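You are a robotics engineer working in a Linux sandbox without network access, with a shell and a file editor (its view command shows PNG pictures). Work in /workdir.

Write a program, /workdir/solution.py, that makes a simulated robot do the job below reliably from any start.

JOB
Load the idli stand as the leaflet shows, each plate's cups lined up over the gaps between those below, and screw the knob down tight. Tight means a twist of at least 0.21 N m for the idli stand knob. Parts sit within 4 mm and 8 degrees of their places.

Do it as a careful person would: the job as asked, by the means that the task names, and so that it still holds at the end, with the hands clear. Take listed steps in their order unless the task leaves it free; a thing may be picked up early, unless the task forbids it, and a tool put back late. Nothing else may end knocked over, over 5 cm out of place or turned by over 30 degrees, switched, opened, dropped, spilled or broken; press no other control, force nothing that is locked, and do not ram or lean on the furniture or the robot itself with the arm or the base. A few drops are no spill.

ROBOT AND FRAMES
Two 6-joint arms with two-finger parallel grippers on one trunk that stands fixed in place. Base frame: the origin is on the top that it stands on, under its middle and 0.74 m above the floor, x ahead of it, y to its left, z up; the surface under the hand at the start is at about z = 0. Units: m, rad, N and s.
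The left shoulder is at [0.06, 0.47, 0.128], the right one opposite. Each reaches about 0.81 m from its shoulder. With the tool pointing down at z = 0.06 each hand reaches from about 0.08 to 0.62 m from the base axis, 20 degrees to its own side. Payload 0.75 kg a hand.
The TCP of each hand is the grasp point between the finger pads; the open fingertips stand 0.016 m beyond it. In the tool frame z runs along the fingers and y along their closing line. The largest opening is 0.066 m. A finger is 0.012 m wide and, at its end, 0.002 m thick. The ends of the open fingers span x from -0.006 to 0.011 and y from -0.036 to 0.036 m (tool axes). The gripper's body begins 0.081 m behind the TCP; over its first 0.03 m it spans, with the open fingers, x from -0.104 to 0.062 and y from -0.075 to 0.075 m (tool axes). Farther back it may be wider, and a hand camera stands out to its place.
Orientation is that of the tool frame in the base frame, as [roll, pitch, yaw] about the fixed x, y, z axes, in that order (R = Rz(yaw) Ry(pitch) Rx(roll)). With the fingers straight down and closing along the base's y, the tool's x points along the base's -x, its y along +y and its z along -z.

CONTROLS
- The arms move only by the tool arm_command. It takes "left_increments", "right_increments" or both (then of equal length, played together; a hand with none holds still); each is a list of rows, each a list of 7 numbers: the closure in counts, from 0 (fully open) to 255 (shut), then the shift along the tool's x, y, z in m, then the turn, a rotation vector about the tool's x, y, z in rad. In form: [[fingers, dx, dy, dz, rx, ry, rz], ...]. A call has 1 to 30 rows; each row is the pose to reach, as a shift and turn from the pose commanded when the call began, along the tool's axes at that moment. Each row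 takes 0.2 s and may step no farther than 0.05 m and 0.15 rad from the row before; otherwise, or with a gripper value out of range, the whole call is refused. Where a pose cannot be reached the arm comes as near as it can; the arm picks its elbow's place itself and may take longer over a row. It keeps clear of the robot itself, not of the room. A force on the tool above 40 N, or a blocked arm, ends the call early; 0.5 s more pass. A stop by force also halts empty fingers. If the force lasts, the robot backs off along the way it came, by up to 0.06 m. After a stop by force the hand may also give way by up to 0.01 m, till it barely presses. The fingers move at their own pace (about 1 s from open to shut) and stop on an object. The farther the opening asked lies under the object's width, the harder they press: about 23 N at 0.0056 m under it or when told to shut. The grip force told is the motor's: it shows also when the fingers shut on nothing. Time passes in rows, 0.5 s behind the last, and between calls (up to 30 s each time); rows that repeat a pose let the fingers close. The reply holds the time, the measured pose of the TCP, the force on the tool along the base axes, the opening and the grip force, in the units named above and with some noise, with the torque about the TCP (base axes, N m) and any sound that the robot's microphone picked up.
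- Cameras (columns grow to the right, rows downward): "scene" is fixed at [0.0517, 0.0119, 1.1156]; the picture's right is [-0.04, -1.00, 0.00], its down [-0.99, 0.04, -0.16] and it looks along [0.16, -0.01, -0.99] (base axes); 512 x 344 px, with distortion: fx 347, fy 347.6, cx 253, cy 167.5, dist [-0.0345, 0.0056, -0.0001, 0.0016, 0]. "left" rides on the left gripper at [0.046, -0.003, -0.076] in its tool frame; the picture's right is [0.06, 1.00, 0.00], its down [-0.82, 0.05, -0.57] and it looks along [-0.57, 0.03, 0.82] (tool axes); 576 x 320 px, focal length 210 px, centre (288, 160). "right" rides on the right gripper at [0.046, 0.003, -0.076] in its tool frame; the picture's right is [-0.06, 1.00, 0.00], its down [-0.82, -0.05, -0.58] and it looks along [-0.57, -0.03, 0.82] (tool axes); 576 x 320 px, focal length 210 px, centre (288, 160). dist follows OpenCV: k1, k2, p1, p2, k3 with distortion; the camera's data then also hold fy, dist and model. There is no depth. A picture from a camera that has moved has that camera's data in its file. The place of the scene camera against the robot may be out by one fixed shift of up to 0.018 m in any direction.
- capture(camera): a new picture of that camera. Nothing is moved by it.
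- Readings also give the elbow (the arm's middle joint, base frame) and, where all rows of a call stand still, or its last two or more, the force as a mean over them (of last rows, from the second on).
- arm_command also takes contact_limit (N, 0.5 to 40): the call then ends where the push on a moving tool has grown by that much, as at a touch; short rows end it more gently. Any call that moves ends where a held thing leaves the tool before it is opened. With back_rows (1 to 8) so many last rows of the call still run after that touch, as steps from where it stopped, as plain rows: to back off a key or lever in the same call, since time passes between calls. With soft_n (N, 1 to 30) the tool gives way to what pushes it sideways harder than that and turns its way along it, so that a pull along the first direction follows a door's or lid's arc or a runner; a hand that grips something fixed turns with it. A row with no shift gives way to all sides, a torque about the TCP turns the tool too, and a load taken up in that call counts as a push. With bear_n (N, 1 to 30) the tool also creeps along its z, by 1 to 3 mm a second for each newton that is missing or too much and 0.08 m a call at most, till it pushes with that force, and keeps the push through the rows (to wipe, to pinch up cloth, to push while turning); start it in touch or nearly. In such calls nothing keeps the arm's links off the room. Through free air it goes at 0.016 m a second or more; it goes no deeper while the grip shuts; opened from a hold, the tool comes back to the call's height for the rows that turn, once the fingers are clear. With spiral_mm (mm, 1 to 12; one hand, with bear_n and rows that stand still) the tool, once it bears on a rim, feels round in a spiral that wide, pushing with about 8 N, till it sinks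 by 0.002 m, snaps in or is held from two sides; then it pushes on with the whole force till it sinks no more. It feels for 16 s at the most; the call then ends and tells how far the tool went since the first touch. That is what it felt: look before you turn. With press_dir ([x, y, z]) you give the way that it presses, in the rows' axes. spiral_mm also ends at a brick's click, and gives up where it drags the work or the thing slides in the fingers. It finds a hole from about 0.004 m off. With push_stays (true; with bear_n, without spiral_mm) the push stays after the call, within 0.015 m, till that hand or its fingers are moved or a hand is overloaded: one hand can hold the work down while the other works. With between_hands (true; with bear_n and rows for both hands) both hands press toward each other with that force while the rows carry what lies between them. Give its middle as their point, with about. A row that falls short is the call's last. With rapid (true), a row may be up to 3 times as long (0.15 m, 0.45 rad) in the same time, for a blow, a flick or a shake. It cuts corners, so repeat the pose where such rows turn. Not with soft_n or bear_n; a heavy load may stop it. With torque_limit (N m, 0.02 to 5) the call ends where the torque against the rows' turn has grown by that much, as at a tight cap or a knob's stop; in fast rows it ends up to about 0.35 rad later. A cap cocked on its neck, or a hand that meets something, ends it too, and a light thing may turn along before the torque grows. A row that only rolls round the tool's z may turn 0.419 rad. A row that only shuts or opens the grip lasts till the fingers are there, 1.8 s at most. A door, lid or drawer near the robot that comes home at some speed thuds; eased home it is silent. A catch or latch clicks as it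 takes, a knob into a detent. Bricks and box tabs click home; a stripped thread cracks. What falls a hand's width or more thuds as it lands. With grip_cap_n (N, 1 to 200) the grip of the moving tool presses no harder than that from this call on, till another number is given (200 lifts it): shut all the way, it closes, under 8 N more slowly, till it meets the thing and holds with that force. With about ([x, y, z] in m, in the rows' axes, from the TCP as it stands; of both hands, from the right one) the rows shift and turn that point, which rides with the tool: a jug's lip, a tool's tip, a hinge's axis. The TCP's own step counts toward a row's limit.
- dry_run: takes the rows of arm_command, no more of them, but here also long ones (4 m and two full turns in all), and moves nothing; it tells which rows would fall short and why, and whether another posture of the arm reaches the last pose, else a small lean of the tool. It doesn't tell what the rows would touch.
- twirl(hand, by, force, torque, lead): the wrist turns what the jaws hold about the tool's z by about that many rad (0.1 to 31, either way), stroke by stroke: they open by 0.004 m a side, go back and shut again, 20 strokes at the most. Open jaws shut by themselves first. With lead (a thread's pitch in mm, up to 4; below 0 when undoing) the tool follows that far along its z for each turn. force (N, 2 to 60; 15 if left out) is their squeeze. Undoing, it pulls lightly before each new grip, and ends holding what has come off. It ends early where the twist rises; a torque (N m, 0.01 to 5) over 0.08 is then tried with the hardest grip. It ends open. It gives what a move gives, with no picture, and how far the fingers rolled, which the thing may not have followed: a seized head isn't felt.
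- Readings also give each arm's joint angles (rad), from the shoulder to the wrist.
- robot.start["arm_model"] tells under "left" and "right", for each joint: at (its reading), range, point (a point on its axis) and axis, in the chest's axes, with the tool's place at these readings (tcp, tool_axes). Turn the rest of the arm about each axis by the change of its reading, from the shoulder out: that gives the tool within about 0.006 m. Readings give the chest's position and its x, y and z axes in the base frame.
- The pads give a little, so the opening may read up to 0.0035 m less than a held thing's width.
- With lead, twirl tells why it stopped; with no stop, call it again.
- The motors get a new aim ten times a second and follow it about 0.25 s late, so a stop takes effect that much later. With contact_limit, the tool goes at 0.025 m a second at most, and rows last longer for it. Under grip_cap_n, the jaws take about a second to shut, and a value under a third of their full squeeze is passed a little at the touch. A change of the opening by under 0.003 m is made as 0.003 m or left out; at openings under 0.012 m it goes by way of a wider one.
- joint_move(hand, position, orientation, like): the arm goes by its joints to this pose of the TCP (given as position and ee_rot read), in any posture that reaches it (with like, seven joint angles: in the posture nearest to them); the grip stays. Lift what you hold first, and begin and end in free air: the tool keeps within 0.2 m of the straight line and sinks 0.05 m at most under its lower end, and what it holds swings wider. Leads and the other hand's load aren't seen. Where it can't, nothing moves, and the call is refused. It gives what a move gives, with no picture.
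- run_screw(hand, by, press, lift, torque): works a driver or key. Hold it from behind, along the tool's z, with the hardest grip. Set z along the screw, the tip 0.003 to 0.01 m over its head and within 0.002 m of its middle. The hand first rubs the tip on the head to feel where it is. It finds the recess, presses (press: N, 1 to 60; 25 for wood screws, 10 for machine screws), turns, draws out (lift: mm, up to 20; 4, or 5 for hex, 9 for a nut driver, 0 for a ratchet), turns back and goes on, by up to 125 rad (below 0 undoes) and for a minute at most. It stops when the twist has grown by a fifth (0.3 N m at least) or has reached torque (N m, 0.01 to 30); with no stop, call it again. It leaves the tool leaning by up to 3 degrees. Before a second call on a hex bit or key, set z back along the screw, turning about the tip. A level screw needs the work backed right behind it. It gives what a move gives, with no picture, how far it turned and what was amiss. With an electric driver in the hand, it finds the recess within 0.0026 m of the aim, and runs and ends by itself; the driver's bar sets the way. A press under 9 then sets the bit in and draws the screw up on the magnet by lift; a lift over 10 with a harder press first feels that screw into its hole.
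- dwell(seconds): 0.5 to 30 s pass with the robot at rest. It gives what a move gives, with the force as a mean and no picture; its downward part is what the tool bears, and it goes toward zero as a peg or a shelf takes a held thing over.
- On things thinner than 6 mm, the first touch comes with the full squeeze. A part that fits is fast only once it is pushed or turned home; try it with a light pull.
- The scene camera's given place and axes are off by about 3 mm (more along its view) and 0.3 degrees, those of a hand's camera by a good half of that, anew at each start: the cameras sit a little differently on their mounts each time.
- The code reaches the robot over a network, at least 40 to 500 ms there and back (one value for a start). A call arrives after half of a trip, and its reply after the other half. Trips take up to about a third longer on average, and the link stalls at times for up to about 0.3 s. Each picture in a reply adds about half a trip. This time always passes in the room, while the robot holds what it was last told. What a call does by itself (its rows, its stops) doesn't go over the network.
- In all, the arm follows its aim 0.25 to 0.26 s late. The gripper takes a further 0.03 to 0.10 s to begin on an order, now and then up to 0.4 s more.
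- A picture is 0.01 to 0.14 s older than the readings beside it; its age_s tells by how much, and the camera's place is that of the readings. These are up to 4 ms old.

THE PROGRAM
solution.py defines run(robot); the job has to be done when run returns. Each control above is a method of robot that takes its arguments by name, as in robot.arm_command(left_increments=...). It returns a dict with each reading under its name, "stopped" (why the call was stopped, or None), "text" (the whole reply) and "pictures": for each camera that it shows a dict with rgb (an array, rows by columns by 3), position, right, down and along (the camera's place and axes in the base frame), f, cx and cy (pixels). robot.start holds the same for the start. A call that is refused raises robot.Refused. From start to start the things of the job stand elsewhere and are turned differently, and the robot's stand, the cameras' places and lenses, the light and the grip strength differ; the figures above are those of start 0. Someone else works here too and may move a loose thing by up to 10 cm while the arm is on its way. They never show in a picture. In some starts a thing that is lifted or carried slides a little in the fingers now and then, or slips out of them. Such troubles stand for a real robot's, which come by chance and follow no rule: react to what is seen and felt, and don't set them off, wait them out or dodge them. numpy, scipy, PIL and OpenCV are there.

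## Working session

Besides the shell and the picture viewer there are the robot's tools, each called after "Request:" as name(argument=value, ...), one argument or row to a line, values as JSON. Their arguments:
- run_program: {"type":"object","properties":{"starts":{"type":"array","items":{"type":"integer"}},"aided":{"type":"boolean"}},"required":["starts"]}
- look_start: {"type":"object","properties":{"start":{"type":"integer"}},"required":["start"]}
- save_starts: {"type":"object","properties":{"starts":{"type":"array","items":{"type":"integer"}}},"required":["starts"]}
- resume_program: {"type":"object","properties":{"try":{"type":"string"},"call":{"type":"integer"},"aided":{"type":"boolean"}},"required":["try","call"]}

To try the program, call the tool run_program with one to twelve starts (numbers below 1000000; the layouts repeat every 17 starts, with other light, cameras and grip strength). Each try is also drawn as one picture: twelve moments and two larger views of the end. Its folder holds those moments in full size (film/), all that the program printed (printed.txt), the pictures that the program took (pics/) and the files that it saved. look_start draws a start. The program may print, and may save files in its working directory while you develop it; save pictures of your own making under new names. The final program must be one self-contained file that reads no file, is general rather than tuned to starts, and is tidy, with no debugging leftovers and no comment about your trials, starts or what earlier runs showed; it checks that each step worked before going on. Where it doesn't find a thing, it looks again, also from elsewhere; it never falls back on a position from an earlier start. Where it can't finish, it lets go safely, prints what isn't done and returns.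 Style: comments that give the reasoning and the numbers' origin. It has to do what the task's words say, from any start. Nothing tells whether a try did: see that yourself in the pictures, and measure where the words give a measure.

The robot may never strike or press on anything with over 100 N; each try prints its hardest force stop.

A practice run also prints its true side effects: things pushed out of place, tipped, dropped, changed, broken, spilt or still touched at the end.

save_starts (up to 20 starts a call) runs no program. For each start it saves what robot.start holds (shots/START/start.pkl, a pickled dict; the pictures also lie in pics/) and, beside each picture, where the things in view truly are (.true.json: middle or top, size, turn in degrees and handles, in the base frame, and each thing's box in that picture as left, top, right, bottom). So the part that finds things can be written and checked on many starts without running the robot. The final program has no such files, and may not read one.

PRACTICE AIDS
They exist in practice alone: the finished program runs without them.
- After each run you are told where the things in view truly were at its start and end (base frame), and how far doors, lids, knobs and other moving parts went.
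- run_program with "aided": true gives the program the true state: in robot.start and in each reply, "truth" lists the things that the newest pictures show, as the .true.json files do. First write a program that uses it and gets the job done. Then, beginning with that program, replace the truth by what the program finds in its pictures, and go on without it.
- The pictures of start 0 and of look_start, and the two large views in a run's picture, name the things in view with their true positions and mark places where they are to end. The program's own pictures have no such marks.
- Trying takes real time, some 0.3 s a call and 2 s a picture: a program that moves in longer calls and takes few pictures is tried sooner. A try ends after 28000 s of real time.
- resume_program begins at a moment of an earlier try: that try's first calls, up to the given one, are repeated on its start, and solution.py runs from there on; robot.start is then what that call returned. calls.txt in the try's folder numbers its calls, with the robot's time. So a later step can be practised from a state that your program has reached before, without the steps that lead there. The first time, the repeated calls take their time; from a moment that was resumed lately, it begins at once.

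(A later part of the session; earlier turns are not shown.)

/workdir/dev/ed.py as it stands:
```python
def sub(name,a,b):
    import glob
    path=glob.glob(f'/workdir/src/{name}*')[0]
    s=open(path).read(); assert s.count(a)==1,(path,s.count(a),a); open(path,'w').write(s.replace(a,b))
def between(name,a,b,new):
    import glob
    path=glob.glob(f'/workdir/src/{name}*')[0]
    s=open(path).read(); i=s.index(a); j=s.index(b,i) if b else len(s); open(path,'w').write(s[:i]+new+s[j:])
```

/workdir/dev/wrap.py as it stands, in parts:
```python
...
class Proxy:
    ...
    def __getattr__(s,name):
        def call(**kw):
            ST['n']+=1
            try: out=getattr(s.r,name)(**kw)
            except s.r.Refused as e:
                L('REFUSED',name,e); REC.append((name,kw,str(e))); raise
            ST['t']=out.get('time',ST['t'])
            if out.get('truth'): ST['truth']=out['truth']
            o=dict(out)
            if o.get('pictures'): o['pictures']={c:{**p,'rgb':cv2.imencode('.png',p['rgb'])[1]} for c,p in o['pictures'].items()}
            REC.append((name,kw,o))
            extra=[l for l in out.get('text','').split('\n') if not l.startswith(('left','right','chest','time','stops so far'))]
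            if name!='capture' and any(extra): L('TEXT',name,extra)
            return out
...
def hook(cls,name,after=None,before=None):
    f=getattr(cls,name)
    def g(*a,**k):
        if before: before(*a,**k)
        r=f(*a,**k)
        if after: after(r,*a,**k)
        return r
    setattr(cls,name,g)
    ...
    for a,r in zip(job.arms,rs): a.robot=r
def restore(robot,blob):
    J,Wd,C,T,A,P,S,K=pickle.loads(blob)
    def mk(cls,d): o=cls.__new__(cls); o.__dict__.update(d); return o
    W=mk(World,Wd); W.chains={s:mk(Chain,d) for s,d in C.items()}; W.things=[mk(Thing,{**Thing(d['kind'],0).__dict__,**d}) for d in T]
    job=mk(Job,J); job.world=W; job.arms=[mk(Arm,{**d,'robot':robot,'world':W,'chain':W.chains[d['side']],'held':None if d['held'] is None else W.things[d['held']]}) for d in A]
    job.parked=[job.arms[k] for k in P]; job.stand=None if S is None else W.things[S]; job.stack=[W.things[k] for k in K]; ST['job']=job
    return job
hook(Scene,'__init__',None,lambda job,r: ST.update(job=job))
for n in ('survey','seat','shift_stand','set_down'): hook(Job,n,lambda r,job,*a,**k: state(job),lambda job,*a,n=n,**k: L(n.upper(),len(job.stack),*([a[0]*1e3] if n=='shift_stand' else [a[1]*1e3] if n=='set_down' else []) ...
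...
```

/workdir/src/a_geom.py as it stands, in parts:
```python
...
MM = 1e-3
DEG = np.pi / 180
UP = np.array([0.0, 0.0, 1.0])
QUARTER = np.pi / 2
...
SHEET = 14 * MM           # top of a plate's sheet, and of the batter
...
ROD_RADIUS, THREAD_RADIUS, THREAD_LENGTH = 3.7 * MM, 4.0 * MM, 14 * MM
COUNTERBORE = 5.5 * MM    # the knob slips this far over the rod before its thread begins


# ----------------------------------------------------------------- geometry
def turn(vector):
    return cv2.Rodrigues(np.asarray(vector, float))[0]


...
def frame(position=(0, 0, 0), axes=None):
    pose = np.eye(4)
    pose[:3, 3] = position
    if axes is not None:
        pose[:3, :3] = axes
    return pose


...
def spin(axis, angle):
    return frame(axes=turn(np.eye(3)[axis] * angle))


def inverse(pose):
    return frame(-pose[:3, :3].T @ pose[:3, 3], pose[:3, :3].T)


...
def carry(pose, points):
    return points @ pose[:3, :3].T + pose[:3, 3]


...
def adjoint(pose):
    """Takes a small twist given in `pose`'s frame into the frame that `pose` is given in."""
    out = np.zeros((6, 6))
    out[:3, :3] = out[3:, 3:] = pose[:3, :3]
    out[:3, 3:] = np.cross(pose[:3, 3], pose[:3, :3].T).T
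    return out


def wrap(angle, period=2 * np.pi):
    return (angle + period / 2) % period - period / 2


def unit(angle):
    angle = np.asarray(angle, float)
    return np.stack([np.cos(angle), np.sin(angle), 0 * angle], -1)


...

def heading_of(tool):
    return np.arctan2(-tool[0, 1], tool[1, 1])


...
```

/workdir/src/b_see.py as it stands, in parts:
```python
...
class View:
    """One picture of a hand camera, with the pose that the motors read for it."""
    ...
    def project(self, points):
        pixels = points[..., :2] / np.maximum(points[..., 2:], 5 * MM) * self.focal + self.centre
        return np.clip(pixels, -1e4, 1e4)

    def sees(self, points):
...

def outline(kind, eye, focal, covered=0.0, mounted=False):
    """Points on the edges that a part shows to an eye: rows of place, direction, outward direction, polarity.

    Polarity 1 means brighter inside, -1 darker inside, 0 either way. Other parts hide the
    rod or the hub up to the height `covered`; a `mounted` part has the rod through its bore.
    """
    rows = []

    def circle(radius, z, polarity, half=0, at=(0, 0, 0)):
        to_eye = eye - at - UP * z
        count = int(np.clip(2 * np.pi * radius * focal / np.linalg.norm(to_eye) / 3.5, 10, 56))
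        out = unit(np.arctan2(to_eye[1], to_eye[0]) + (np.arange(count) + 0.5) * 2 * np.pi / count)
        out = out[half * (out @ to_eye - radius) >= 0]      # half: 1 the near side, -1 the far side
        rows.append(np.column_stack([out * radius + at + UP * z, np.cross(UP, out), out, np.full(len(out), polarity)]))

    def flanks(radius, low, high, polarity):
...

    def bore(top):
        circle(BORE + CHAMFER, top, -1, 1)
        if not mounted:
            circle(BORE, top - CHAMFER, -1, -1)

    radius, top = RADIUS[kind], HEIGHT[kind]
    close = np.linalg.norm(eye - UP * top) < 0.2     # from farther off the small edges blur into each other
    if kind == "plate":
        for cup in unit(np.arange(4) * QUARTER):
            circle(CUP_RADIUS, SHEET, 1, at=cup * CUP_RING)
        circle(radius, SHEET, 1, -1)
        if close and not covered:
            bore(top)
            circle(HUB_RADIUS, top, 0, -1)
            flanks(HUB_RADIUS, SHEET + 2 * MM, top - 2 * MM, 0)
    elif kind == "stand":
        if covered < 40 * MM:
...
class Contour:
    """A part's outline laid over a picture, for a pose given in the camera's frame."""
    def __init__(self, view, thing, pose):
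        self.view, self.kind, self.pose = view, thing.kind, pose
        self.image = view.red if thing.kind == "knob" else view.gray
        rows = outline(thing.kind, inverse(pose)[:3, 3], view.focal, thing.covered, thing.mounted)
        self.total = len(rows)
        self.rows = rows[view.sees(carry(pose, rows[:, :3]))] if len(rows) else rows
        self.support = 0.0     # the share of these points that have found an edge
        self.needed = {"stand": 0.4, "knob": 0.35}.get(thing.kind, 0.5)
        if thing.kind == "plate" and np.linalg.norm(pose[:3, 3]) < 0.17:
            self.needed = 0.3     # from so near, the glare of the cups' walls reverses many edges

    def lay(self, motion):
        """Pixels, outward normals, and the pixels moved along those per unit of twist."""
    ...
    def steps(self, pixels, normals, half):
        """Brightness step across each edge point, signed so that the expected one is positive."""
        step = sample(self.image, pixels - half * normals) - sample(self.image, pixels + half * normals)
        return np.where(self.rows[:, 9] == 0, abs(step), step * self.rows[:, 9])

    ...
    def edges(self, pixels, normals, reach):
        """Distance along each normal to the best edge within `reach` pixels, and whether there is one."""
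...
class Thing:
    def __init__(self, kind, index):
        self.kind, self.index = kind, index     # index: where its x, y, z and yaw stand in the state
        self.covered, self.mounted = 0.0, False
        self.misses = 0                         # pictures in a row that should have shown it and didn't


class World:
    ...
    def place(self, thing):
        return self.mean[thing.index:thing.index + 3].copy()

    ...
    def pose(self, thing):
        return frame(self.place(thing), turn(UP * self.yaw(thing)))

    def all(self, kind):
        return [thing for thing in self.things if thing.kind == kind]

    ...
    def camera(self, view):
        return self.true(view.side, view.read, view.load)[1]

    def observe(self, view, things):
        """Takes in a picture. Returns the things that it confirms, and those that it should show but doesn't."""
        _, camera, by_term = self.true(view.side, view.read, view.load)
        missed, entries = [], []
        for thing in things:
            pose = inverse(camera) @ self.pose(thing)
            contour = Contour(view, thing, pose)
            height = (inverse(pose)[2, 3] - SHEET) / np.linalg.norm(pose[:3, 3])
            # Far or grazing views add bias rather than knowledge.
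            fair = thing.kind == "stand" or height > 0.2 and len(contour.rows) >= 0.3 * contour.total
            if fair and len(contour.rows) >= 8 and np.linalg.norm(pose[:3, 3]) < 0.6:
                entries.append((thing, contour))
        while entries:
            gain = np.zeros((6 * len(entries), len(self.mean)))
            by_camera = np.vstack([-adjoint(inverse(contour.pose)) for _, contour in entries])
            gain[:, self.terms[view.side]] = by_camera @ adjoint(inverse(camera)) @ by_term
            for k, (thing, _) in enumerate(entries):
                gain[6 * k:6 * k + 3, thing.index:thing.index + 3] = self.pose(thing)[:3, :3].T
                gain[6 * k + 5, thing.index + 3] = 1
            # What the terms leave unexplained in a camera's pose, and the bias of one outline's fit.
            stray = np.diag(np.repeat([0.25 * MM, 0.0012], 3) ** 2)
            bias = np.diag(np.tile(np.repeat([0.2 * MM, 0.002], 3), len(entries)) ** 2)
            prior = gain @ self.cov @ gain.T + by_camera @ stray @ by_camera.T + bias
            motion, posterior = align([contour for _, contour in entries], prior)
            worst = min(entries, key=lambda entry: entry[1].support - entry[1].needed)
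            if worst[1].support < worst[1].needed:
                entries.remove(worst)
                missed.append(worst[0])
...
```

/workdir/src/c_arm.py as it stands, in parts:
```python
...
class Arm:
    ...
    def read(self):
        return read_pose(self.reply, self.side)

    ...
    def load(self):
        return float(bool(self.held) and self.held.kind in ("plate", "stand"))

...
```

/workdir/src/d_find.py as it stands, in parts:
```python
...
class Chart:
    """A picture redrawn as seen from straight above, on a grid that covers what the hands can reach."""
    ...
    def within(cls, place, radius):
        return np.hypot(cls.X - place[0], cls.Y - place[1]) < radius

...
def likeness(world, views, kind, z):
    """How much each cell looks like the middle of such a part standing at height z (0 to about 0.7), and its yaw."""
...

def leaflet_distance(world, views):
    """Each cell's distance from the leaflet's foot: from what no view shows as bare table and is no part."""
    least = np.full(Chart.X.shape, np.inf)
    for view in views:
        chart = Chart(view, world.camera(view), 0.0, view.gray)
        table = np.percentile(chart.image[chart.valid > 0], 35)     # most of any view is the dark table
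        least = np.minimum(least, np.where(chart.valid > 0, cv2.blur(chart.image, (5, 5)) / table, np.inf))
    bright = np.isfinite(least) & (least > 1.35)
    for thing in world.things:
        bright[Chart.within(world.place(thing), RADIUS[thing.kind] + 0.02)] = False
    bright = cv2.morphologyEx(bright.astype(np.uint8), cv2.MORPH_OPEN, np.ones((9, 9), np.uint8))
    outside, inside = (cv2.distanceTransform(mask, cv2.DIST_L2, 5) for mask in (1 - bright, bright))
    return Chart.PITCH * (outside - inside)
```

Request:
run_program(
  starts=[20,21,22,23,24,25,26,27],
  aided=true,
)

```text
start 20: the program ran to its end; ended at 486 s after 199 calls; force stops 0; side effects: none; picture: runs/025_start20/film.png
truly, at the start (base frame, m): idli stand middle [0.26, -0.068, 0.081], turned -90.0 degrees; filled idli plate middle [0.353, 0.103, 0.014], turned -93.0 degrees; plate spacer middle [0.081, -0.009, 0.009], turned 179.0 degrees; filled idli plate middle [0.349, -0.269, 0.014], turned -97.0 degrees; plate spacer middle [0.133, -0.021, 0.009], turned 76.0 degrees; filled idli plate middle [0.3, 0.324, 0.014], turned -58.0 degrees; plate spacer middle [0.093, -0.222, 0.009], turned 91.0 degrees; filled idli plate middle [0.271, -0.512, 0.014], turned -11.0 degrees; locking collar middle [0.108, -0.125, 0.005], turned 11.0 degrees; idli stand knob middle [0.214, -0.224, 0.013], turned -79.0 degrees; idli stand leaflet middle [0.568, -0.072, 0.133], turned -90.0 degrees
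truly, at the end (base frame, m): idli stand middle [0.26, -0.068, 0.081], turned -90.0 degrees; filled idli plate middle [0.353, 0.103, 0.014], turned -93.0 degrees; plate spacer middle [0.083, -0.011, 0.009], turned -178.0 degrees; filled idli plate middle [0.349, -0.269, 0.014], turned -97.0 degrees; plate spacer middle [0.133, -0.018, 0.009], turned 77.0 degrees; filled idli plate middle [0.3, 0.324, 0.014], turned -58.0 degrees; plate spacer middle [0.09, -0.221, 0.009], turned 99.0 degrees; filled idli plate middle [0.271, -0.512, 0.014], turned -11.0 degrees; locking collar middle [0.107, -0.124, 0.005], turned 20.0 degrees; idli stand knob middle [0.12, -0.234, 0.013], turned -65.0 degrees
calls 199 t 486.1 level 0 tight False

start 21: the program ran to its end; ended at 335 s after 172 calls; force stops 0; side effects: none; picture: runs/025_start21/film.png
truly, at the start (base frame, m): idli stand middle [0.337, 0.048, 0.081], turned -83.0 degrees; plate spacer middle [0.279, 0.143, 0.009], turned -172.0 degrees; filled idli plate middle [0.409, 0.222, 0.014], turned -85.0 degrees; plate spacer middle [0.167, 0.067, 0.009], turned -154.0 degrees; filled idli plate middle [0.393, -0.159, 0.014], turned -96.0 degrees; plate spacer middle [0.209, -0.07, 0.009], turned -58.0 degrees; filled idli plate middle [0.334, 0.437, 0.014], turned 91.0 degrees; plate spacer middle [0.116, 0.014, 0.009], turned -19.0 degrees; filled idli plate middle [0.31, -0.397, 0.014], turned 100.0 degrees; locking collar middle [0.12, 0.109, 0.005], turned -17.0 degrees; idli stand knob middle [0.175, -0.011, 0.013], turned -71.0 degrees; idli stand leaflet middle [0.616, 0.034, 0.133], turned -91.0 degrees
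truly, at the end (base frame, m): idli stand middle [0.337, 0.048, 0.081], turned -83.0 degrees; plate spacer middle [0.279, 0.143, 0.009], turned -173.0 degrees; filled idli plate middle [0.409, 0.222, 0.014], turned -85.0 degrees; plate spacer middle [0.172, 0.058, 0.009], turned -147.0 degrees; filled idli plate middle [0.393, -0.159, 0.014], turned -96.0 degrees; plate spacer middle [0.205, -0.065, 0.009], turned -61.0 degrees; filled idli plate middle [0.334, 0.437, 0.014], turned 91.0 degrees; plate spacer middle [0.121, -0.006, 0.009], turned -17.0 degrees; filled idli plate middle [0.31, -0.397, 0.014], turned 100.0 degrees; locking collar middle [0.12, 0.108, 0.005], turned -11.0 degrees; idli stand knob middle [0.176, -0.011, 0.013], turned -73.0 degrees; idli stand leaflet middle [0.616, 0.034, 0.133], turned -91.0 degrees
 line 663, in follow
    self.play(rows[1:] + rows[-1:] * 2)     # two rows at rest let the arm catch up
    ~~~~~~~~~^^^^^^^^^^^^^^^^^^^^^^^^^^
  File "solution.py", line 606, in play
    raise Mishap(f"the {self.side} arm stopped: {reason}")
<run_path>.Mishap: the right arm stopped: it fell short

calls 172 t 334.6 level 0 tight False

start 22: the program ran to its end; ended at 473 s after 200 calls; force stops 0; side effects: none; picture: runs/025_start22/film.png
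truly, at the start (base frame, m): idli stand middle [0.248, 0.034, 0.081], turned -93.0 degrees; plate spacer middle [0.37, 0.045, 0.009], turned -161.0 degrees; filled idli plate middle [0.358, 0.27, 0.014], turned -98.0 degrees; plate spacer middle [0.144, 0.05, 0.009], turned -139.0 degrees; filled idli plate middle [0.34, -0.154, 0.014], turned -104.0 degrees; plate spacer middle [0.405, 0.12, 0.009], turned -44.0 degrees; filled idli plate middle [0.189, 0.308, 0.014], turned -95.0 degrees; plate spacer middle [0.109, -0.25, 0.009], turned 115.0 degrees; filled idli plate middle [0.234, -0.321, 0.014], turned -93.0 degrees; locking collar middle [0.122, 0.156, 0.005], turned -118.0 degrees; idli stand knob middle [0.141, -0.018, 0.013], turned -73.0 degrees; idli stand leaflet middle [0.568, 0.015, 0.133], turned -89.0 degrees
truly, at the end (base frame, m): idli stand middle [0.248, 0.034, 0.081], turned -93.0 degrees; plate spacer middle [0.349, 0.053, 0.009], turned -103.0 degrees; filled idli plate middle [0.358, 0.27, 0.014], turned -98.0 degrees; plate spacer middle [0.146, 0.051, 0.009], turned -131.0 degrees; filled idli plate middle [0.34, -0.154, 0.014], turned -104.0 degrees; plate spacer middle [0.401, 0.122, 0.009], turned -55.0 degrees; filled idli plate middle [0.189, 0.308, 0.014], turned -95.0 degrees; plate spacer middle [0.107, -0.247, 0.009], turned 102.0 degrees; filled idli plate middle [0.234, -0.321, 0.014], turned -93.0 degrees; locking collar middle [0.123, 0.154, 0.005], turned -117.0 degrees; idli stand knob middle [0.122, -0.033, 0.015], turned -54.0 degrees
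calls 200 t 472.6 level 0 tight False

start 23: the program ran to its end; ended at 428 s after 200 calls; force stops 0; side effects: none; picture: runs/025_start23/film.png
truly, at the start (base frame, m): idli stand middle [0.307, -0.005, 0.081], turned 171.0 degrees; plate spacer middle [0.466, 0.03, 0.009], turned -60.0 degrees; filled idli plate middle [0.411, 0.192, 0.014], turned -83.0 degrees; plate spacer middle [0.184, -0.21, 0.009], turned -168.0 degrees; filled idli plate middle [0.384, -0.192, 0.014], turned -105.0 degrees; plate spacer middle [0.171, 0.01, 0.009], turned -74.0 degrees; filled idli plate middle [0.332, 0.413, 0.014], turned 10.0 degrees; plate spacer middle [0.162, -0.254, 0.009], turned 143.0 degrees; filled idli plate middle [0.27, -0.437, 0.014], turned 116.0 degrees; locking collar middle [0.191, -0.094, 0.005], turned 34.0 degrees; idli stand knob middle [0.142, -0.04, 0.013], turned 97.0 degrees; idli stand leaflet middle [0.616, -0.022, 0.133], turned -90.0 degrees
truly, at the end (base frame, m): idli stand middle [0.307, -0.005, 0.081], turned 171.0 degrees; plate spacer middle [0.458, 0.034, 0.009], turned -69.0 degrees; filled idli plate middle [0.411, 0.192, 0.014], turned -83.0 degrees; plate spacer middle [0.183, -0.208, 0.009], turned -164.0 degrees; filled idli plate middle [0.384, -0.192, 0.014], turned -105.0 degrees; plate spacer middle [0.139, 0.02, 0.009], turned -112.0 degrees; filled idli plate middle [0.332, 0.413, 0.014], turned 10.0 degrees; plate spacer middle [0.057, -0.348, 0.009], turned 147.0 degrees; filled idli plate middle [0.27, -0.437, 0.014], turned 116.0 degrees; locking collar middle [0.187, -0.101, 0.005], turned 45.0 degrees; idli stand knob middle [0.207, -0.054, 0.013], turned 57.0 degrees
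calls 200 t 427.5 level 0 tight False

start 24: the program ran to its end; ended at 399 s after 200 calls; force stops 0; side effects: none; picture: runs/025_start24/film.png
truly, at the start (base frame, m): idli stand middle [0.323, -0.01, 0.081], turned -99.0 degrees; plate spacer middle [0.199, 0.067, 0.009], turned 143.0 degrees; filled idli plate middle [0.389, 0.173, 0.014], turned -84.0 degrees; plate spacer middle [0.081, -0.015, 0.009], turned 176.0 degrees; filled idli plate middle [0.4, -0.195, 0.014], turned -104.0 degrees; plate spacer middle [0.104, -0.063, 0.009], turned 119.0 degrees; filled idli plate middle [0.404, 0.402, 0.014], turned -171.0 degrees; plate spacer middle [0.234, -0.231, 0.009], turned 120.0 degrees; filled idli plate middle [0.341, -0.434, 0.014], turned 48.0 degrees; locking collar middle [0.453, -0.024, 0.005], turned -80.0 degrees; idli stand knob middle [0.157, -0.029, 0.013], turned -121.0 degrees; idli stand leaflet middle [0.615, -0.016, 0.133], turned -91.0 degrees
truly, at the end (base frame, m): idli stand middle [0.323, -0.01, 0.081], turned -99.0 degrees; plate spacer middle [0.197, 0.063, 0.009], turned 143.0 degrees; filled idli plate middle [0.389, 0.173, 0.014], turned -84.0 degrees; plate spacer middle [0.083, -0.014, 0.009], turned 178.0 degrees; filled idli plate middle [0.4, -0.195, 0.014], turned -104.0 degrees; plate spacer middle [0.024, -0.118, 0.009], turned 174.0 degrees; filled idli plate middle [0.404, 0.402, 0.014], turned -171.0 degrees; plate spacer middle [0.233, -0.234, 0.009], turned 113.0 degrees; filled idli plate middle [0.341, -0.434, 0.014], turned 48.0 degrees; locking collar middle [0.45, -0.027, 0.005], turned -78.0 degrees; idli stand knob middle [0.157, -0.03, 0.013], turned -122.0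 degrees
calls 200 t 398.5 level 0 tight False

start 25: the program ran to its end; ended at 384 s after 196 calls; force stops 0; side effects: none; picture: runs/025_start25/film.png
truly, at the start (base frame, m): idli stand middle [0.335, -0.05, 0.081], turned -91.0 degrees; plate spacer middle [0.197, -0.165, 0.009], turned -97.0 degrees; filled idli plate middle [0.39, 0.15, 0.014], turned -80.0 degrees; plate spacer middle [0.455, -0.032, 0.009], turned -20.0 degrees; filled idli plate middle [0.396, -0.237, 0.014], turned -98.0 degrees; plate spacer middle [0.246, -0.143, 0.009], turned -159.0 degrees; filled idli plate middle [0.189, 0.305, 0.014], turned -87.0 degrees; plate spacer middle [0.212, -0.264, 0.009], turned -17.0 degrees; filled idli plate middle [0.267, -0.425, 0.014], turned -87.0 degrees; locking collar middle [0.11, -0.048, 0.005], turned -137.0 degrees; idli stand knob middle [0.22, -0.022, 0.013], turned -28.0 degrees; idli stand leaflet middle [0.609, -0.06, 0.133], turned -90.0 degrees
truly, at the end (base frame, m): idli stand middle [0.335, -0.05, 0.081], turned -91.0 degrees; plate spacer middle [0.203, -0.169, 0.009], turned -86.0 degrees; filled idli plate middle [0.39, 0.15, 0.014], turned -80.0 degrees; plate spacer middle [0.484, -0.084, 0.009], turned 46.0 degrees; filled idli plate middle [0.396, -0.237, 0.014], turned -98.0 degrees; plate spacer middle [0.262, -0.157, 0.009], turned 150.0 degrees; filled idli plate middle [0.189, 0.305, 0.014], turned -87.0 degrees; plate spacer middle [0.219, -0.265, 0.009], turned -26.0 degrees; filled idli plate middle [0.267, -0.425, 0.014], turned -87.0 degrees; locking collar middle [0.11, -0.051, 0.005], turned -129.0 degrees; idli stand knob middle [0.217, -0.025, 0.013], turned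 -31.0 degrees
calls 196 t 384.0 level 0 tight False

start 26: the program ran to its end; ended at 471 s after 202 calls; force stops 0; side effects: none; picture: runs/025_start26/film.png
truly, at the start (base frame, m): idli stand middle [0.37, 0.023, 0.081], turned -165.0 degrees; plate spacer middle [0.087, 0.125, 0.009], turned 164.0 degrees; filled idli plate middle [0.4, 0.225, 0.014], turned -82.0 degrees; plate spacer middle [0.193, 0.061, 0.009], turned 72.0 degrees; filled idli plate middle [0.34, -0.17, 0.014], turned 163.0 degrees; plate spacer middle [0.237, 0.11, 0.009], turned 142.0 degrees; filled idli plate middle [0.253, 0.405, 0.014], turned -64.0 degrees; plate spacer middle [0.194, -0.066, 0.009], turned 87.0 degrees; filled idli plate middle [0.366, -0.413, 0.014], turned 64.0 degrees; locking collar middle [0.241, 0.064, 0.005], turned 160.0 degrees; idli stand knob middle [0.192, 0.001, 0.013], turned -96.0 degrees; idli stand leaflet middle [0.609, 0.033, 0.133], turned -89.0 degrees
truly, at the end (base frame, m): idli stand middle [0.37, 0.023, 0.081], turned -165.0 degrees; plate spacer middle [0.084, 0.125, 0.009], turned 157.0 degrees; filled idli plate middle [0.4, 0.225, 0.014], turned -82.0 degrees; plate spacer middle [0.209, 0.058, 0.009], turned 99.0 degrees; filled idli plate middle [0.34, -0.17, 0.014], turned 163.0 degrees; plate spacer middle [0.238, 0.113, 0.009], turned 143.0 degrees; filled idli plate middle [0.253, 0.405, 0.014], turned -64.0 degrees; plate spacer middle [0.191, -0.066, 0.009], turned 84.0 degrees; filled idli plate middle [0.366, -0.413, 0.014], turned 64.0 degrees; locking collar middle [0.242, 0.061, 0.005], turned 154.0 degrees; idli stand knob middle [0.191, 0.028, 0.013], turned 124.0 degrees
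calls 202 t 471.2 level 0 tight False

start 27: the program ran to its end; ended at 386 s after 199 calls; force stops 0; side effects: none; picture: runs/025_start27/film.png
truly, at the start (base frame, m): idli stand middle [0.357, -0.01, 0.081], turned -83.0 degrees; plate spacer middle [0.202, 0.066, 0.009], turned 177.0 degrees; filled idli plate middle [0.4, 0.175, 0.014], turned -82.0 degrees; plate spacer middle [0.252, -0.213, 0.009], turned 160.0 degrees; filled idli plate middle [0.39, -0.191, 0.014], turned -102.0 degrees; plate spacer middle [0.15, -0.095, 0.009], turned -172.0 degrees; filled idli plate middle [0.249, 0.295, 0.014], turned -90.0 degrees; plate spacer middle [0.154, -0.235, 0.009], turned -132.0 degrees; filled idli plate middle [0.327, -0.371, 0.014], turned -121.0 degrees; locking collar middle [0.196, 0.136, 0.005], turned 35.0 degrees; idli stand knob middle [0.237, -0.13, 0.013], turned -71.0 degrees; idli stand leaflet middle [0.615, -0.035, 0.133], turned -90.0 degrees
truly, at the end (base frame, m): idli stand middle [0.357, -0.01, 0.081], turned -83.0 degrees; plate spacer middle [0.182, 0.052, 0.009], turned 119.0 degrees; filled idli plate middle [0.4, 0.175, 0.014], turned -82.0 degrees; plate spacer middle [0.253, -0.214, 0.009], turned 158.0 degrees; filled idli plate middle [0.39, -0.191, 0.014], turned -102.0 degrees; plate spacer middle [0.146, -0.092, 0.009], turned -165.0 degrees; filled idli plate middle [0.249, 0.295, 0.014], turned -90.0 degrees; plate spacer middle [0.157, -0.233, 0.009], turned -161.0 degrees; filled idli plate middle [0.327, -0.371, 0.014], turned -121.0 degrees; locking collar middle [0.197, 0.137, 0.005], turned 39.0 degrees; idli stand knob middle [0.231, -0.116, 0.015], turned -33.0 degrees
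calls 199 t 385.5 level 0 tight False
```

```bash
cd /workdir && cat > dev/drops.py <<'E'
import pickle,glob,sys,numpy as np
for d in sorted(glob.glob(f'runs/{sys.argv[1]}*')):
    R=pickle.load(open(d+'/rec.pkl','rb')); T=[o['truth'] for _,_,o in R if isinstance(o,dict) and o.get('truth')][-1]
    print(d[5:],' | '.join(f"{t['name'].split()[-1]} {t['centre']} y{t['yaw']} t{t['tilt']}" for t in T if t['tilt']>3 and 'leaflet' not in t['name']))
E
python dev/drops.py 025; grep -h MISHAP runs/025*/trace.txt | cut -c1-150; python - <<'E'
import pickle
R=pickle.load(open('/workdir/runs/025_start21/rec.pkl','rb'))
print([ (n,[l for l in o['text'].split('\n') if 'out of reach' in l]) for n,(a,k,o) in enumerate(R) if isinstance(o,dict) and 'out of reach' in o.get('text','')])
E
tail -22 runs/025_start21/trace.txt | head -5 | cut -c1-200
```

```text
025_start20 
025_start21 spacer [0.121, -0.006, 0.009] y-17.0 t90
025_start22 spacer [0.349, 0.053, 0.009] y-103.0 t90 | knob [0.122, -0.033, 0.015] y-54.0 t89
025_start23 spacer [0.139, 0.02, 0.009] y-112.0 t90 | spacer [0.057, -0.348, 0.009] y147.0 t90 | knob [0.207, -0.054, 0.013] y57.0 t180
025_start24 spacer [0.024, -0.118, 0.009] y174.0 t180
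025_start25 spacer [0.484, -0.084, 0.009] y46.0 t90 | spacer [0.262, -0.157, 0.009] y150.0 t90
025_start26 spacer [0.209, 0.058, 0.009] y99.0 t90 | knob [0.191, 0.028, 0.013] y124.0 t180
025_start27 spacer [0.182, 0.052, 0.009] y119.0 t90 | knob [0.231, -0.116, 0.015] y-33.0 t58
[172 335] MISHAP the right arm stopped: it fell short
[136 237] MISHAP the right arm stopped: stopped in row 1 (right hand): the held thing left the tool; the commanded pose is now the measured one
[(171, ['right hand out of reach, approached as far as the arm can: row 15 (row 15: joint 5 at its end (1 is at the shoulder); short by 0.004 m and 0.0 rad)'])]
  File "solution.py", line 1611, in run
    try: _run(Proxy(robot))
         ~~~~^^^^^^^^^^^^^^
  File "solution.py", line 1492, in run
    for o in outlooks: job.go_to_outlook(arm,o); job.look(arm)
```

```bash
cd /workdir && cat > dev/off.py <<'E'
import pickle,glob,sys
exec(''.join(open(f).read() for f in sorted(glob.glob('/workdir/src/[a-g]_*.py'))))
_w=open('/workdir/dev/wrap.py').read(); exec(_w[_w.index('def restore'):_w.index("hook(Scene,'__init__'")]); ST={}
KIND={'idli stand':'stand','plate spacer':'spacer','filled idli plate':'plate','locking collar':'collar','idli stand knob':'knob'}
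np.set_printoptions(precision=3,suppress=True,linewidth=200)
def load(run,tag):
    d=glob.glob(f'/workdir/runs/{run}*')[0]; f=sorted(glob.glob(f'{d}/state_*{tag}*.pkl'))[0]
    return restore(None,open(f,'rb').read()),pickle.load(open(d+'/rec.pkl','rb')),int(f.split('state_')[1][:4])
def views(job,R,lo,hi=10**6):
    out=[]
    for n,(name,kw,o) in enumerate(R):
        if name=='capture' and lo<=n<=hi and kw['camera']!='scene':
            s=kw['camera']; p=dict(o['pictures'][s]); p['rgb']=cv2.imdecode(p['rgb'],1)
            w=next(x[2][s+'_width'] for x in R[n::-1] if isinstance(x[2],dict) and s+'_width' in x[2])
            v=View(p,s,job.world.chains[s],w,0.0); v.rgb=p['rgb']; v.n=n; out.append(v)
    return out
def truth(R):
    T={}
    return [o['truth'] for _,_,o in R if isinstance(o,dict) and o.get('truth')][-1]
def sheet(ims,nc,name='a'):
    ims=list(ims)
    while len(ims)%nc: ims.append(ims[0]*0)
    cv2.imwrite(f'/workdir/v/{name}.png',np.vstack([np.hstack(ims[i:i+nc]) for i in range(0,len(ims),nc)]))
E
cat > dev/t15.py <<'E'
exec(open('/workdir/dev/off.py').read())
ims=[]
for run in sorted(glob.glob('runs/025*')):
    job,R,n0=load(run[5:],'dropped'); V=views(job,R,n0)
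    for t in truth(R):
        if t['tilt']>3 and t['name'] in KIND:
            c=[]
            for v in V:
                p=carry(inverse(job.world.camera(v)),np.array([t['centre']]))
                if v.sees(p)[0]: c.append((np.linalg.norm(p),v,v.project(p)[0]))
            row=[]
            for d,v,u in sorted(c,key=lambda c:c[0])[:9]:
                im=cv2.getRectSubPix(v.rgb,(40,40),tuple(map(float,u)))[::-1,::-1,::-1]
                im=cv2.resize((255*(im/255.)**.6).astype(np.uint8),None,fx=3,fy=3,interpolation=cv2.INTER_CUBIC); cv2.putText(im,f"{run[-2:]} t{t['tilt']} {d:.2f}",(2,10),0,.35,(0,255,255)); row.append(im)
            ims+=row+[np.zeros((120,120,3),np.uint8)]*(9-len(row))
sheet(ims,9)
E
python dev/t15.py
```

```text
(no output)
```

View /workdir/v/a.png

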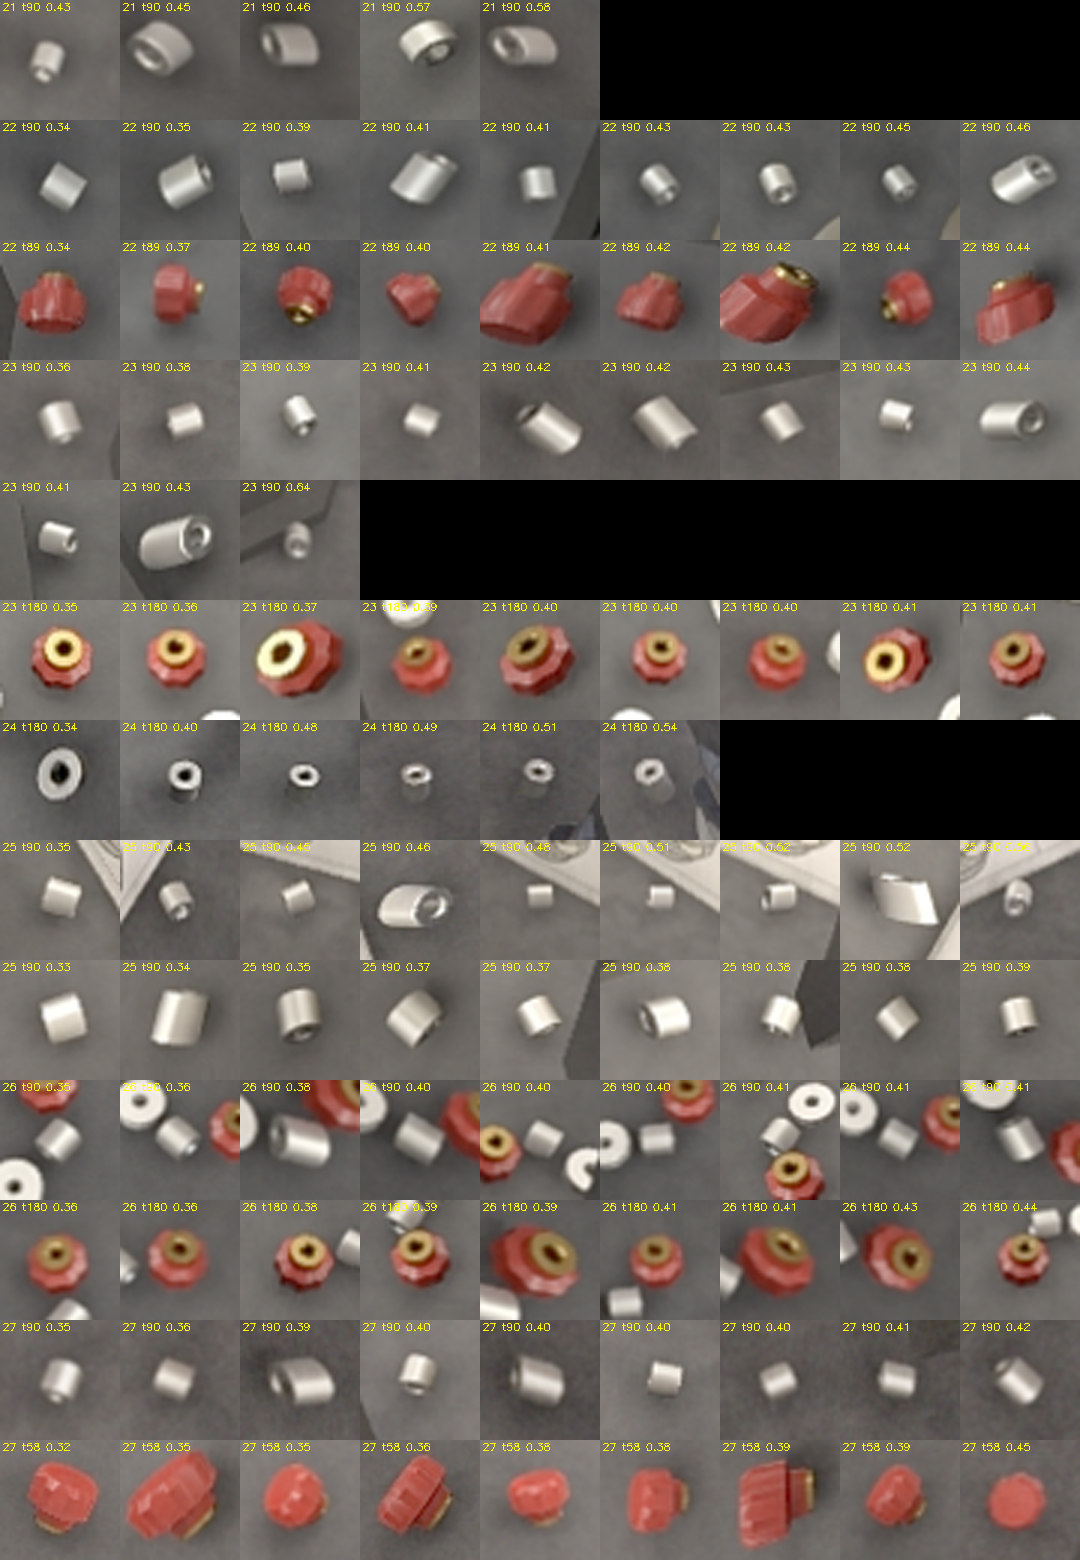

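```bash
cd /workdir && cp -r src dev/src_025 && python - <<'E'
exec(open('dev/ed.py').read())
sub('a','''COUNTERBORE = 5.5 * MM    # the knob slips this far over the rod before its thread begins
''','''COUNTERBORE = 5.5 * MM    # the knob slips this far over the rod before its thread begins
# The parts that can topple when they fall, as cylinders (radius, from, to), and the tilts at which they come to rest.
# The knob has a head and a neck; at 58 degrees it leans on both.
BARRELS = {"spacer": np.array([[9.5, 0, 17]]) * MM, "knob": np.array([[15.7, 9.5, 25], [10, 1.5, 9.5]]) * MM}
TILTS = {"spacer": (QUARTER,), "knob": (58 * DEG, QUARTER, np.pi)}
''')
sub('a','''def heading_of(''','''def resting(kind, tilt):
    """The pose of a part with its top tilted toward x, as it rests on the table with its main barrel over the origin."""
    if not tilt:
        return frame()
    middle = BARRELS[kind][0, 1:].mean()
    height = max(radius * np.sin(tilt) + (middle - z) * np.cos(tilt) for radius, *ends in BARRELS[kind] for z in ends)
    return frame(UP * height) @ spin(1, tilt) @ frame(-UP * middle)


def heading_of(''')
sub('b','''def outline(kind, eye, focal, covered=0.0, mounted=False):
    """Points on the edges that a part shows to an eye: rows of place, direction, outward direction, polarity.

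    Polarity 1 means brighter inside, -1 darker inside, 0 either way. Other parts hide the
    rod or the hub up to the height `covered`; a `mounted` part has the rod through its bore.
    """
    rows = []
''','''def outline(thing, eye, focal):
    """Points on the edges that a part shows to an eye: rows of place, direction, outward direction, polarity.

    Polarity 1 means brighter inside, -1 darker inside, 0 either way.
    """
    kind, covered, mounted, rows = thing.kind, thing.covered, thing.mounted, []
''')
sub('b','''    if kind == "plate":
        for cup''','''    if thing.tilt:
        # The silhouette of its barrels, less what one of them has before or behind it.
        for radius, low, high in BARRELS[kind]:
            circle(radius, low, 1, np.sign(eye[2] - low))
            circle(radius, high, 1, np.sign(high - eye[2]))
            flanks(radius, low + 2 * MM, high - 2 * MM, 1)
        rows = np.vstack(rows)
        rays = rows[:, :3] + np.linspace(-0.03, 0.03, 31)[:, None, None] * (eye - rows[:, :3]) / np.linalg.norm(eye)
        inside = [(np.hypot(rays[..., 0], rays[..., 1]) < radius - MM) & (rays[..., 2] > low) & (rays[..., 2] < high)
                  for radius, low, high in BARRELS[kind]]
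        return rows[~np.any(inside, axis=(0, 1))]
    if kind == "plate":
        for cup''')
sub('b','rows = outline(thing.kind, inverse(pose)[:3, 3], view.focal, thing.covered, thing.mounted)','rows = outline(thing, inverse(pose)[:3, 3], view.focal)')
sub('b','''        self.covered, self.mounted = 0.0, False
''','''        self.covered = 0.0                      # other parts hide its rod or its hub up to this height
        self.mounted = False                    # whether the rod passes through its bore
        self.tilt = 0.0                         # if it has toppled: toward its yaw
''')
sub('b','''        return frame(self.place(thing), turn(UP * self.yaw(thing)))
''','''        return frame(self.place(thing), turn(UP * self.yaw(thing))) @ resting(thing.kind, thing.tilt)
''')
sub('b','''            height = (inverse(pose)[2, 3] - SHEET) / np.linalg.norm(pose[:3, 3])
''','''            height = (camera[2, 3] - self.place(thing)[2] - SHEET) / np.linalg.norm(pose[:3, 3])
''')
sub('b','''                gain[6 * k:6 * k + 3, thing.index:thing.index + 3] = self.pose(thing)[:3, :3].T
                gain[6 * k + 5, thing.index + 3] = 1
''','''                by_place = adjoint(inverse(self.pose(thing)) @ frame(self.place(thing)))
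                gain[6 * k:6 * k + 6, thing.index:thing.index + 4] = by_place[:, [0, 1, 2, 5]]
''')
sub('d','''def leaflet_distance(''','''def posture(world, views, kind, place, tilts):
    """Score (0 to 1), tilt, yaw and place of the pose near `place` in which such a part's outline meets most edges."""
    ticks = np.arange(-7.5, 8, 1.5) * MM
    shifts = np.stack(np.meshgrid(ticks, ticks, 0), -1).reshape(-1, 3)
    cameras = [(view, inverse(world.camera(view))) for view in views]
    # A finger's edge would pass for the part's, so only the views count that show its surroundings too.
    around = place + 0.02 * unit(np.arange(8) * 45 * DEG)
    cameras = [(view, from_world) for view, from_world in cameras
               if view.sees(carry(from_world, around)).all() and np.linalg.norm(carry(from_world, place)) < 0.55]
    trial, options = Thing(kind, None), []
    for trial.tilt in tilts:
        for yaw in np.arange(24 if 0 < trial.tilt < np.pi else 1) * 15 * DEG:
            pose = frame(place, turn(UP * yaw)) @ resting(kind, trial.tilt)
            scores = np.zeros(len(shifts))
            for view, from_world in cameras:
                contour = Contour(view, trial, from_world @ pose)
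                if len(contour.rows):
                    pixels, normals, _ = contour.lay(np.zeros(6))
                    moved = view.project(carry(from_world, place + shifts)) - view.project(carry(from_world, place))
                    scores += np.tanh(contour.steps(pixels + moved[:, None], normals, 0.8) / 0.2).mean(axis=1)
            options.append((scores.max() / (len(cameras) + 0.5), trial.tilt, yaw, place + shifts[scores.argmax()]))
    return max(options, key=lambda option: option[0])


def leaflet_distance(''')
E
cat > dev/t16.py <<'E'
exec(open('/workdir/dev/off.py').read())
import time
ims=[]
for run in sorted(glob.glob('runs/025*')):
    job,R,n0=load(run[5:],'dropped'); V=views(job,R,n0)[:int(sys.argv[1])]; W=job.world
    lk={k:likeness(W,V,k,0.0)[0] for k in('spacer','knob')}
    for t in truth(R):
        k=KIND.get(t['name'])
        if k in TILTS:
            p=np.array(t['centre'])*[1,1,0]; near=Chart.within(p,.012); t0=time.time()
            s=np.where(near,lk[k],-1); q=Chart.place(s.argmax())
            out=[posture(W,V,k,q,[x]) for x in (0,*TILTS[k])]
            b=max(out,key=lambda o:o[0])
            print(run[-2:],k,'t%d y%d'%(t['tilt'],t['yaw']),'like %.2f'%s.max(),'|',' '.join('%d:%.2f'%(o[1]/DEG,o[0]) for o in out),'| yaw %d'%(b[2]/DEG),((b[3]-p)*1e3).round(0)[:2],'%.1fs'%(time.time()-t0),'' if abs(b[1]/DEG-t['tilt'])<5 else 'WRONG')
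            if t['tilt']>3:
                th=Thing(k,None); th.tilt=b[1]; pose=frame(b[3],turn(UP*b[2]))@resting(k,b[1]); c=[]
                for v in V:
                    pc=carry(inverse(W.camera(v)),np.array([t['centre']]))
                    if v.sees(pc)[0]: c.append((np.linalg.norm(pc),v,v.project(pc)[0]))
                row=[]
                for d,v,u in sorted(c,key=lambda c:c[0])[:6]:
                    im=cv2.getRectSubPix(v.rgb,(41,41),tuple(map(float,u)))[:,:,::-1]
                    im=cv2.resize((255*(im/255.)**.6).astype(np.uint8),None,fx=3,fy=3,interpolation=cv2.INTER_CUBIC)
                    C=Contour(v,th,inverse(W.camera(v))@pose)
                    if len(C.rows):
                        for x in C.lay(np.zeros(6))[0]: cv2.circle(im,tuple(int(round(a)) for a in (x-u+20.5)*3-.5),1,(0,255,0),-1)
                    row.append(im)
                ims+=row+[np.zeros((123,123,3),np.uint8)]*(6-len(row))
sheet(ims,12)
E
python dev/t16.py 12
```

```text
20 spacer t0 y60 like 0.70 | 0:0.67 90:0.39 | yaw 0 [ 2. -5.] 0.1s 
20 spacer t0 y-178 like 0.73 | 0:0.66 90:0.38 | yaw 0 [ 3. -4.] 0.1s 
20 spacer t0 y77 like 0.71 | 0:0.66 90:0.35 | yaw 0 [ 2. -3.] 0.1s 
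20 spacer t0 y99 like 0.57 | 0:0.55 90:0.48 | yaw 0 [ 2. -4.] 0.0s 
20 knob t0 y-65 like 0.64 | 0:0.62 58:0.65 90:0.55 180:0.54 | yaw 330 [ 0. -3.] 0.1s WRONG
21 spacer t0 y-173 like 0.69 | 0:0.67 90:0.49 | yaw 0 [8. 4.] 0.0s 
21 spacer t0 y-147 like 0.72 | 0:0.70 90:0.43 | yaw 0 [8. 3.] 0.1s 
21 spacer t0 y-61 like 0.65 | 0:0.68 90:0.34 | yaw 0 [8. 3.] 0.0s 
21 spacer t90 y-17 like 0.32 | 0:0.53 90:0.48 | yaw 0 [10.  1.] 0.0s WRONG
21 knob t0 y-73 like 0.65 | 0:0.73 58:0.74 90:0.72 180:0.60 | yaw 45 [9. 2.] 0.1s WRONG
22 spacer t90 y-103 like 0.26 | 0:0.58 90:0.48 | yaw 0 [-2.  4.] 0.0s WRONG
22 spacer t0 y-131 like 0.73 | 0:0.78 90:0.42 | yaw 0 [-3.  3.] 0.1s 
22 spacer t0 y-55 like 0.71 | 0:0.72 90:0.46 | yaw 0 [-2.  2.] 0.0s 
22 spacer t0 y102 like 0.63 | 0:0.60 90:0.40 | yaw 0 [-2.  1.] 0.0s 
22 knob t89 y-54 like 0.65 | 0:0.61 58:0.56 90:0.63 180:0.39 | yaw 210 [-6. -0.] 0.2s 
23 spacer t0 y-69 like 0.67 | 0:0.73 90:0.39 | yaw 0 [-0.  5.] 0.1s 
23 spacer t0 y-164 like 0.72 | 0:0.82 90:0.37 | yaw 0 [0. 1.] 0.1s 
23 spacer t90 y-112 like 0.28 | 0:0.58 90:0.42 | yaw 0 [-1.  2.] 0.1s WRONG
23 spacer t90 y147 like 0.00 | 0:0.00 90:0.00 | yaw 0 [ 2. -9.] 0.0s WRONG
23 knob t180 y57 like 0.55 | 0:0.62 58:0.59 90:0.60 180:0.61 | yaw 0 [ 0. -0.] 0.2s WRONG
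24 spacer t0 y143 like 0.74 | 0:0.77 90:0.44 | yaw 0 [ 4. -0.] 0.1s 
24 spacer t0 y178 like 0.78 | 0:0.79 90:0.36 | yaw 0 [4. 0.] 0.1s 
24 spacer t180 y174 like 0.57 | 0:0.55 90:0.31 | yaw 0 [ 3. -1.] 0.0s WRONG
24 spacer t0 y113 like 0.75 | 0:0.81 90:0.41 | yaw 0 [ 3. -2.] 0.1s 
24 knob t0 y-122 like 0.62 | 0:0.77 58:0.71 90:0.73 180:0.44 | yaw 0 [ 4. -0.] 0.2s 
25 spacer t0 y-86 like 0.79 | 0:0.85 90:0.42 | yaw 0 [-0.  1.] 0.1s 
25 spacer t90 y46 like 0.29 | 0:0.60 90:0.47 | yaw 0 [-1. -2.] 0.0s WRONG
25 spacer t90 y150 like 0.30 | 0:0.63 90:0.41 | yaw 0 [1. 1.] 0.1s WRONG
25 spacer t0 y-26 like 0.76 | 0:0.80 90:0.40 | yaw 0 [0. 1.] 0.1s 
25 knob t0 y-31 like 0.65 | 0:0.76 58:0.73 90:0.75 180:0.49 | yaw 0 [1. 2.] 0.1s 
26 spacer t0 y157 like 0.71 | 0:0.75 90:0.38 | yaw 0 [ 2. -1.] 0.1s 
26 spacer t90 y99 like 0.31 | 0:0.63 90:0.54 | yaw 0 [1. 2.] 0.1s WRONG
26 spacer t0 y143 like 0.74 | 0:0.74 90:0.42 | yaw 0 [1. 1.] 0.1s 
26 spacer t0 y84 like 0.77 | 0:0.81 90:0.39 | yaw 0 [3. 1.] 0.1s 
26 knob t180 y124 like 0.53 | 0:0.55 58:0.53 90:0.55 180:0.51 | yaw 59 [3. 2.] 0.2s WRONG
27 spacer t90 y119 like 0.31 | 0:0.61 90:0.50 | yaw 0 [1. 3.] 0.1s WRONG
27 spacer t0 y158 like 0.76 | 0:0.83 90:0.43 | yaw 0 [1. 1.] 0.1s 
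27 spacer t0 y-165 like 0.75 | 0:0.78 90:0.37 | yaw 0 [1. 2.] 0.1s 
27 spacer t0 y-161 like 0.74 | 0:0.78 90:0.40 | yaw 0 [1. 2.] 0.0s 
27 knob t58 y-33 like 0.74 | 0:0.70 58:0.74 90:0.70 180:0.61 | yaw 105 [-1.  5.] 0.2s 
```

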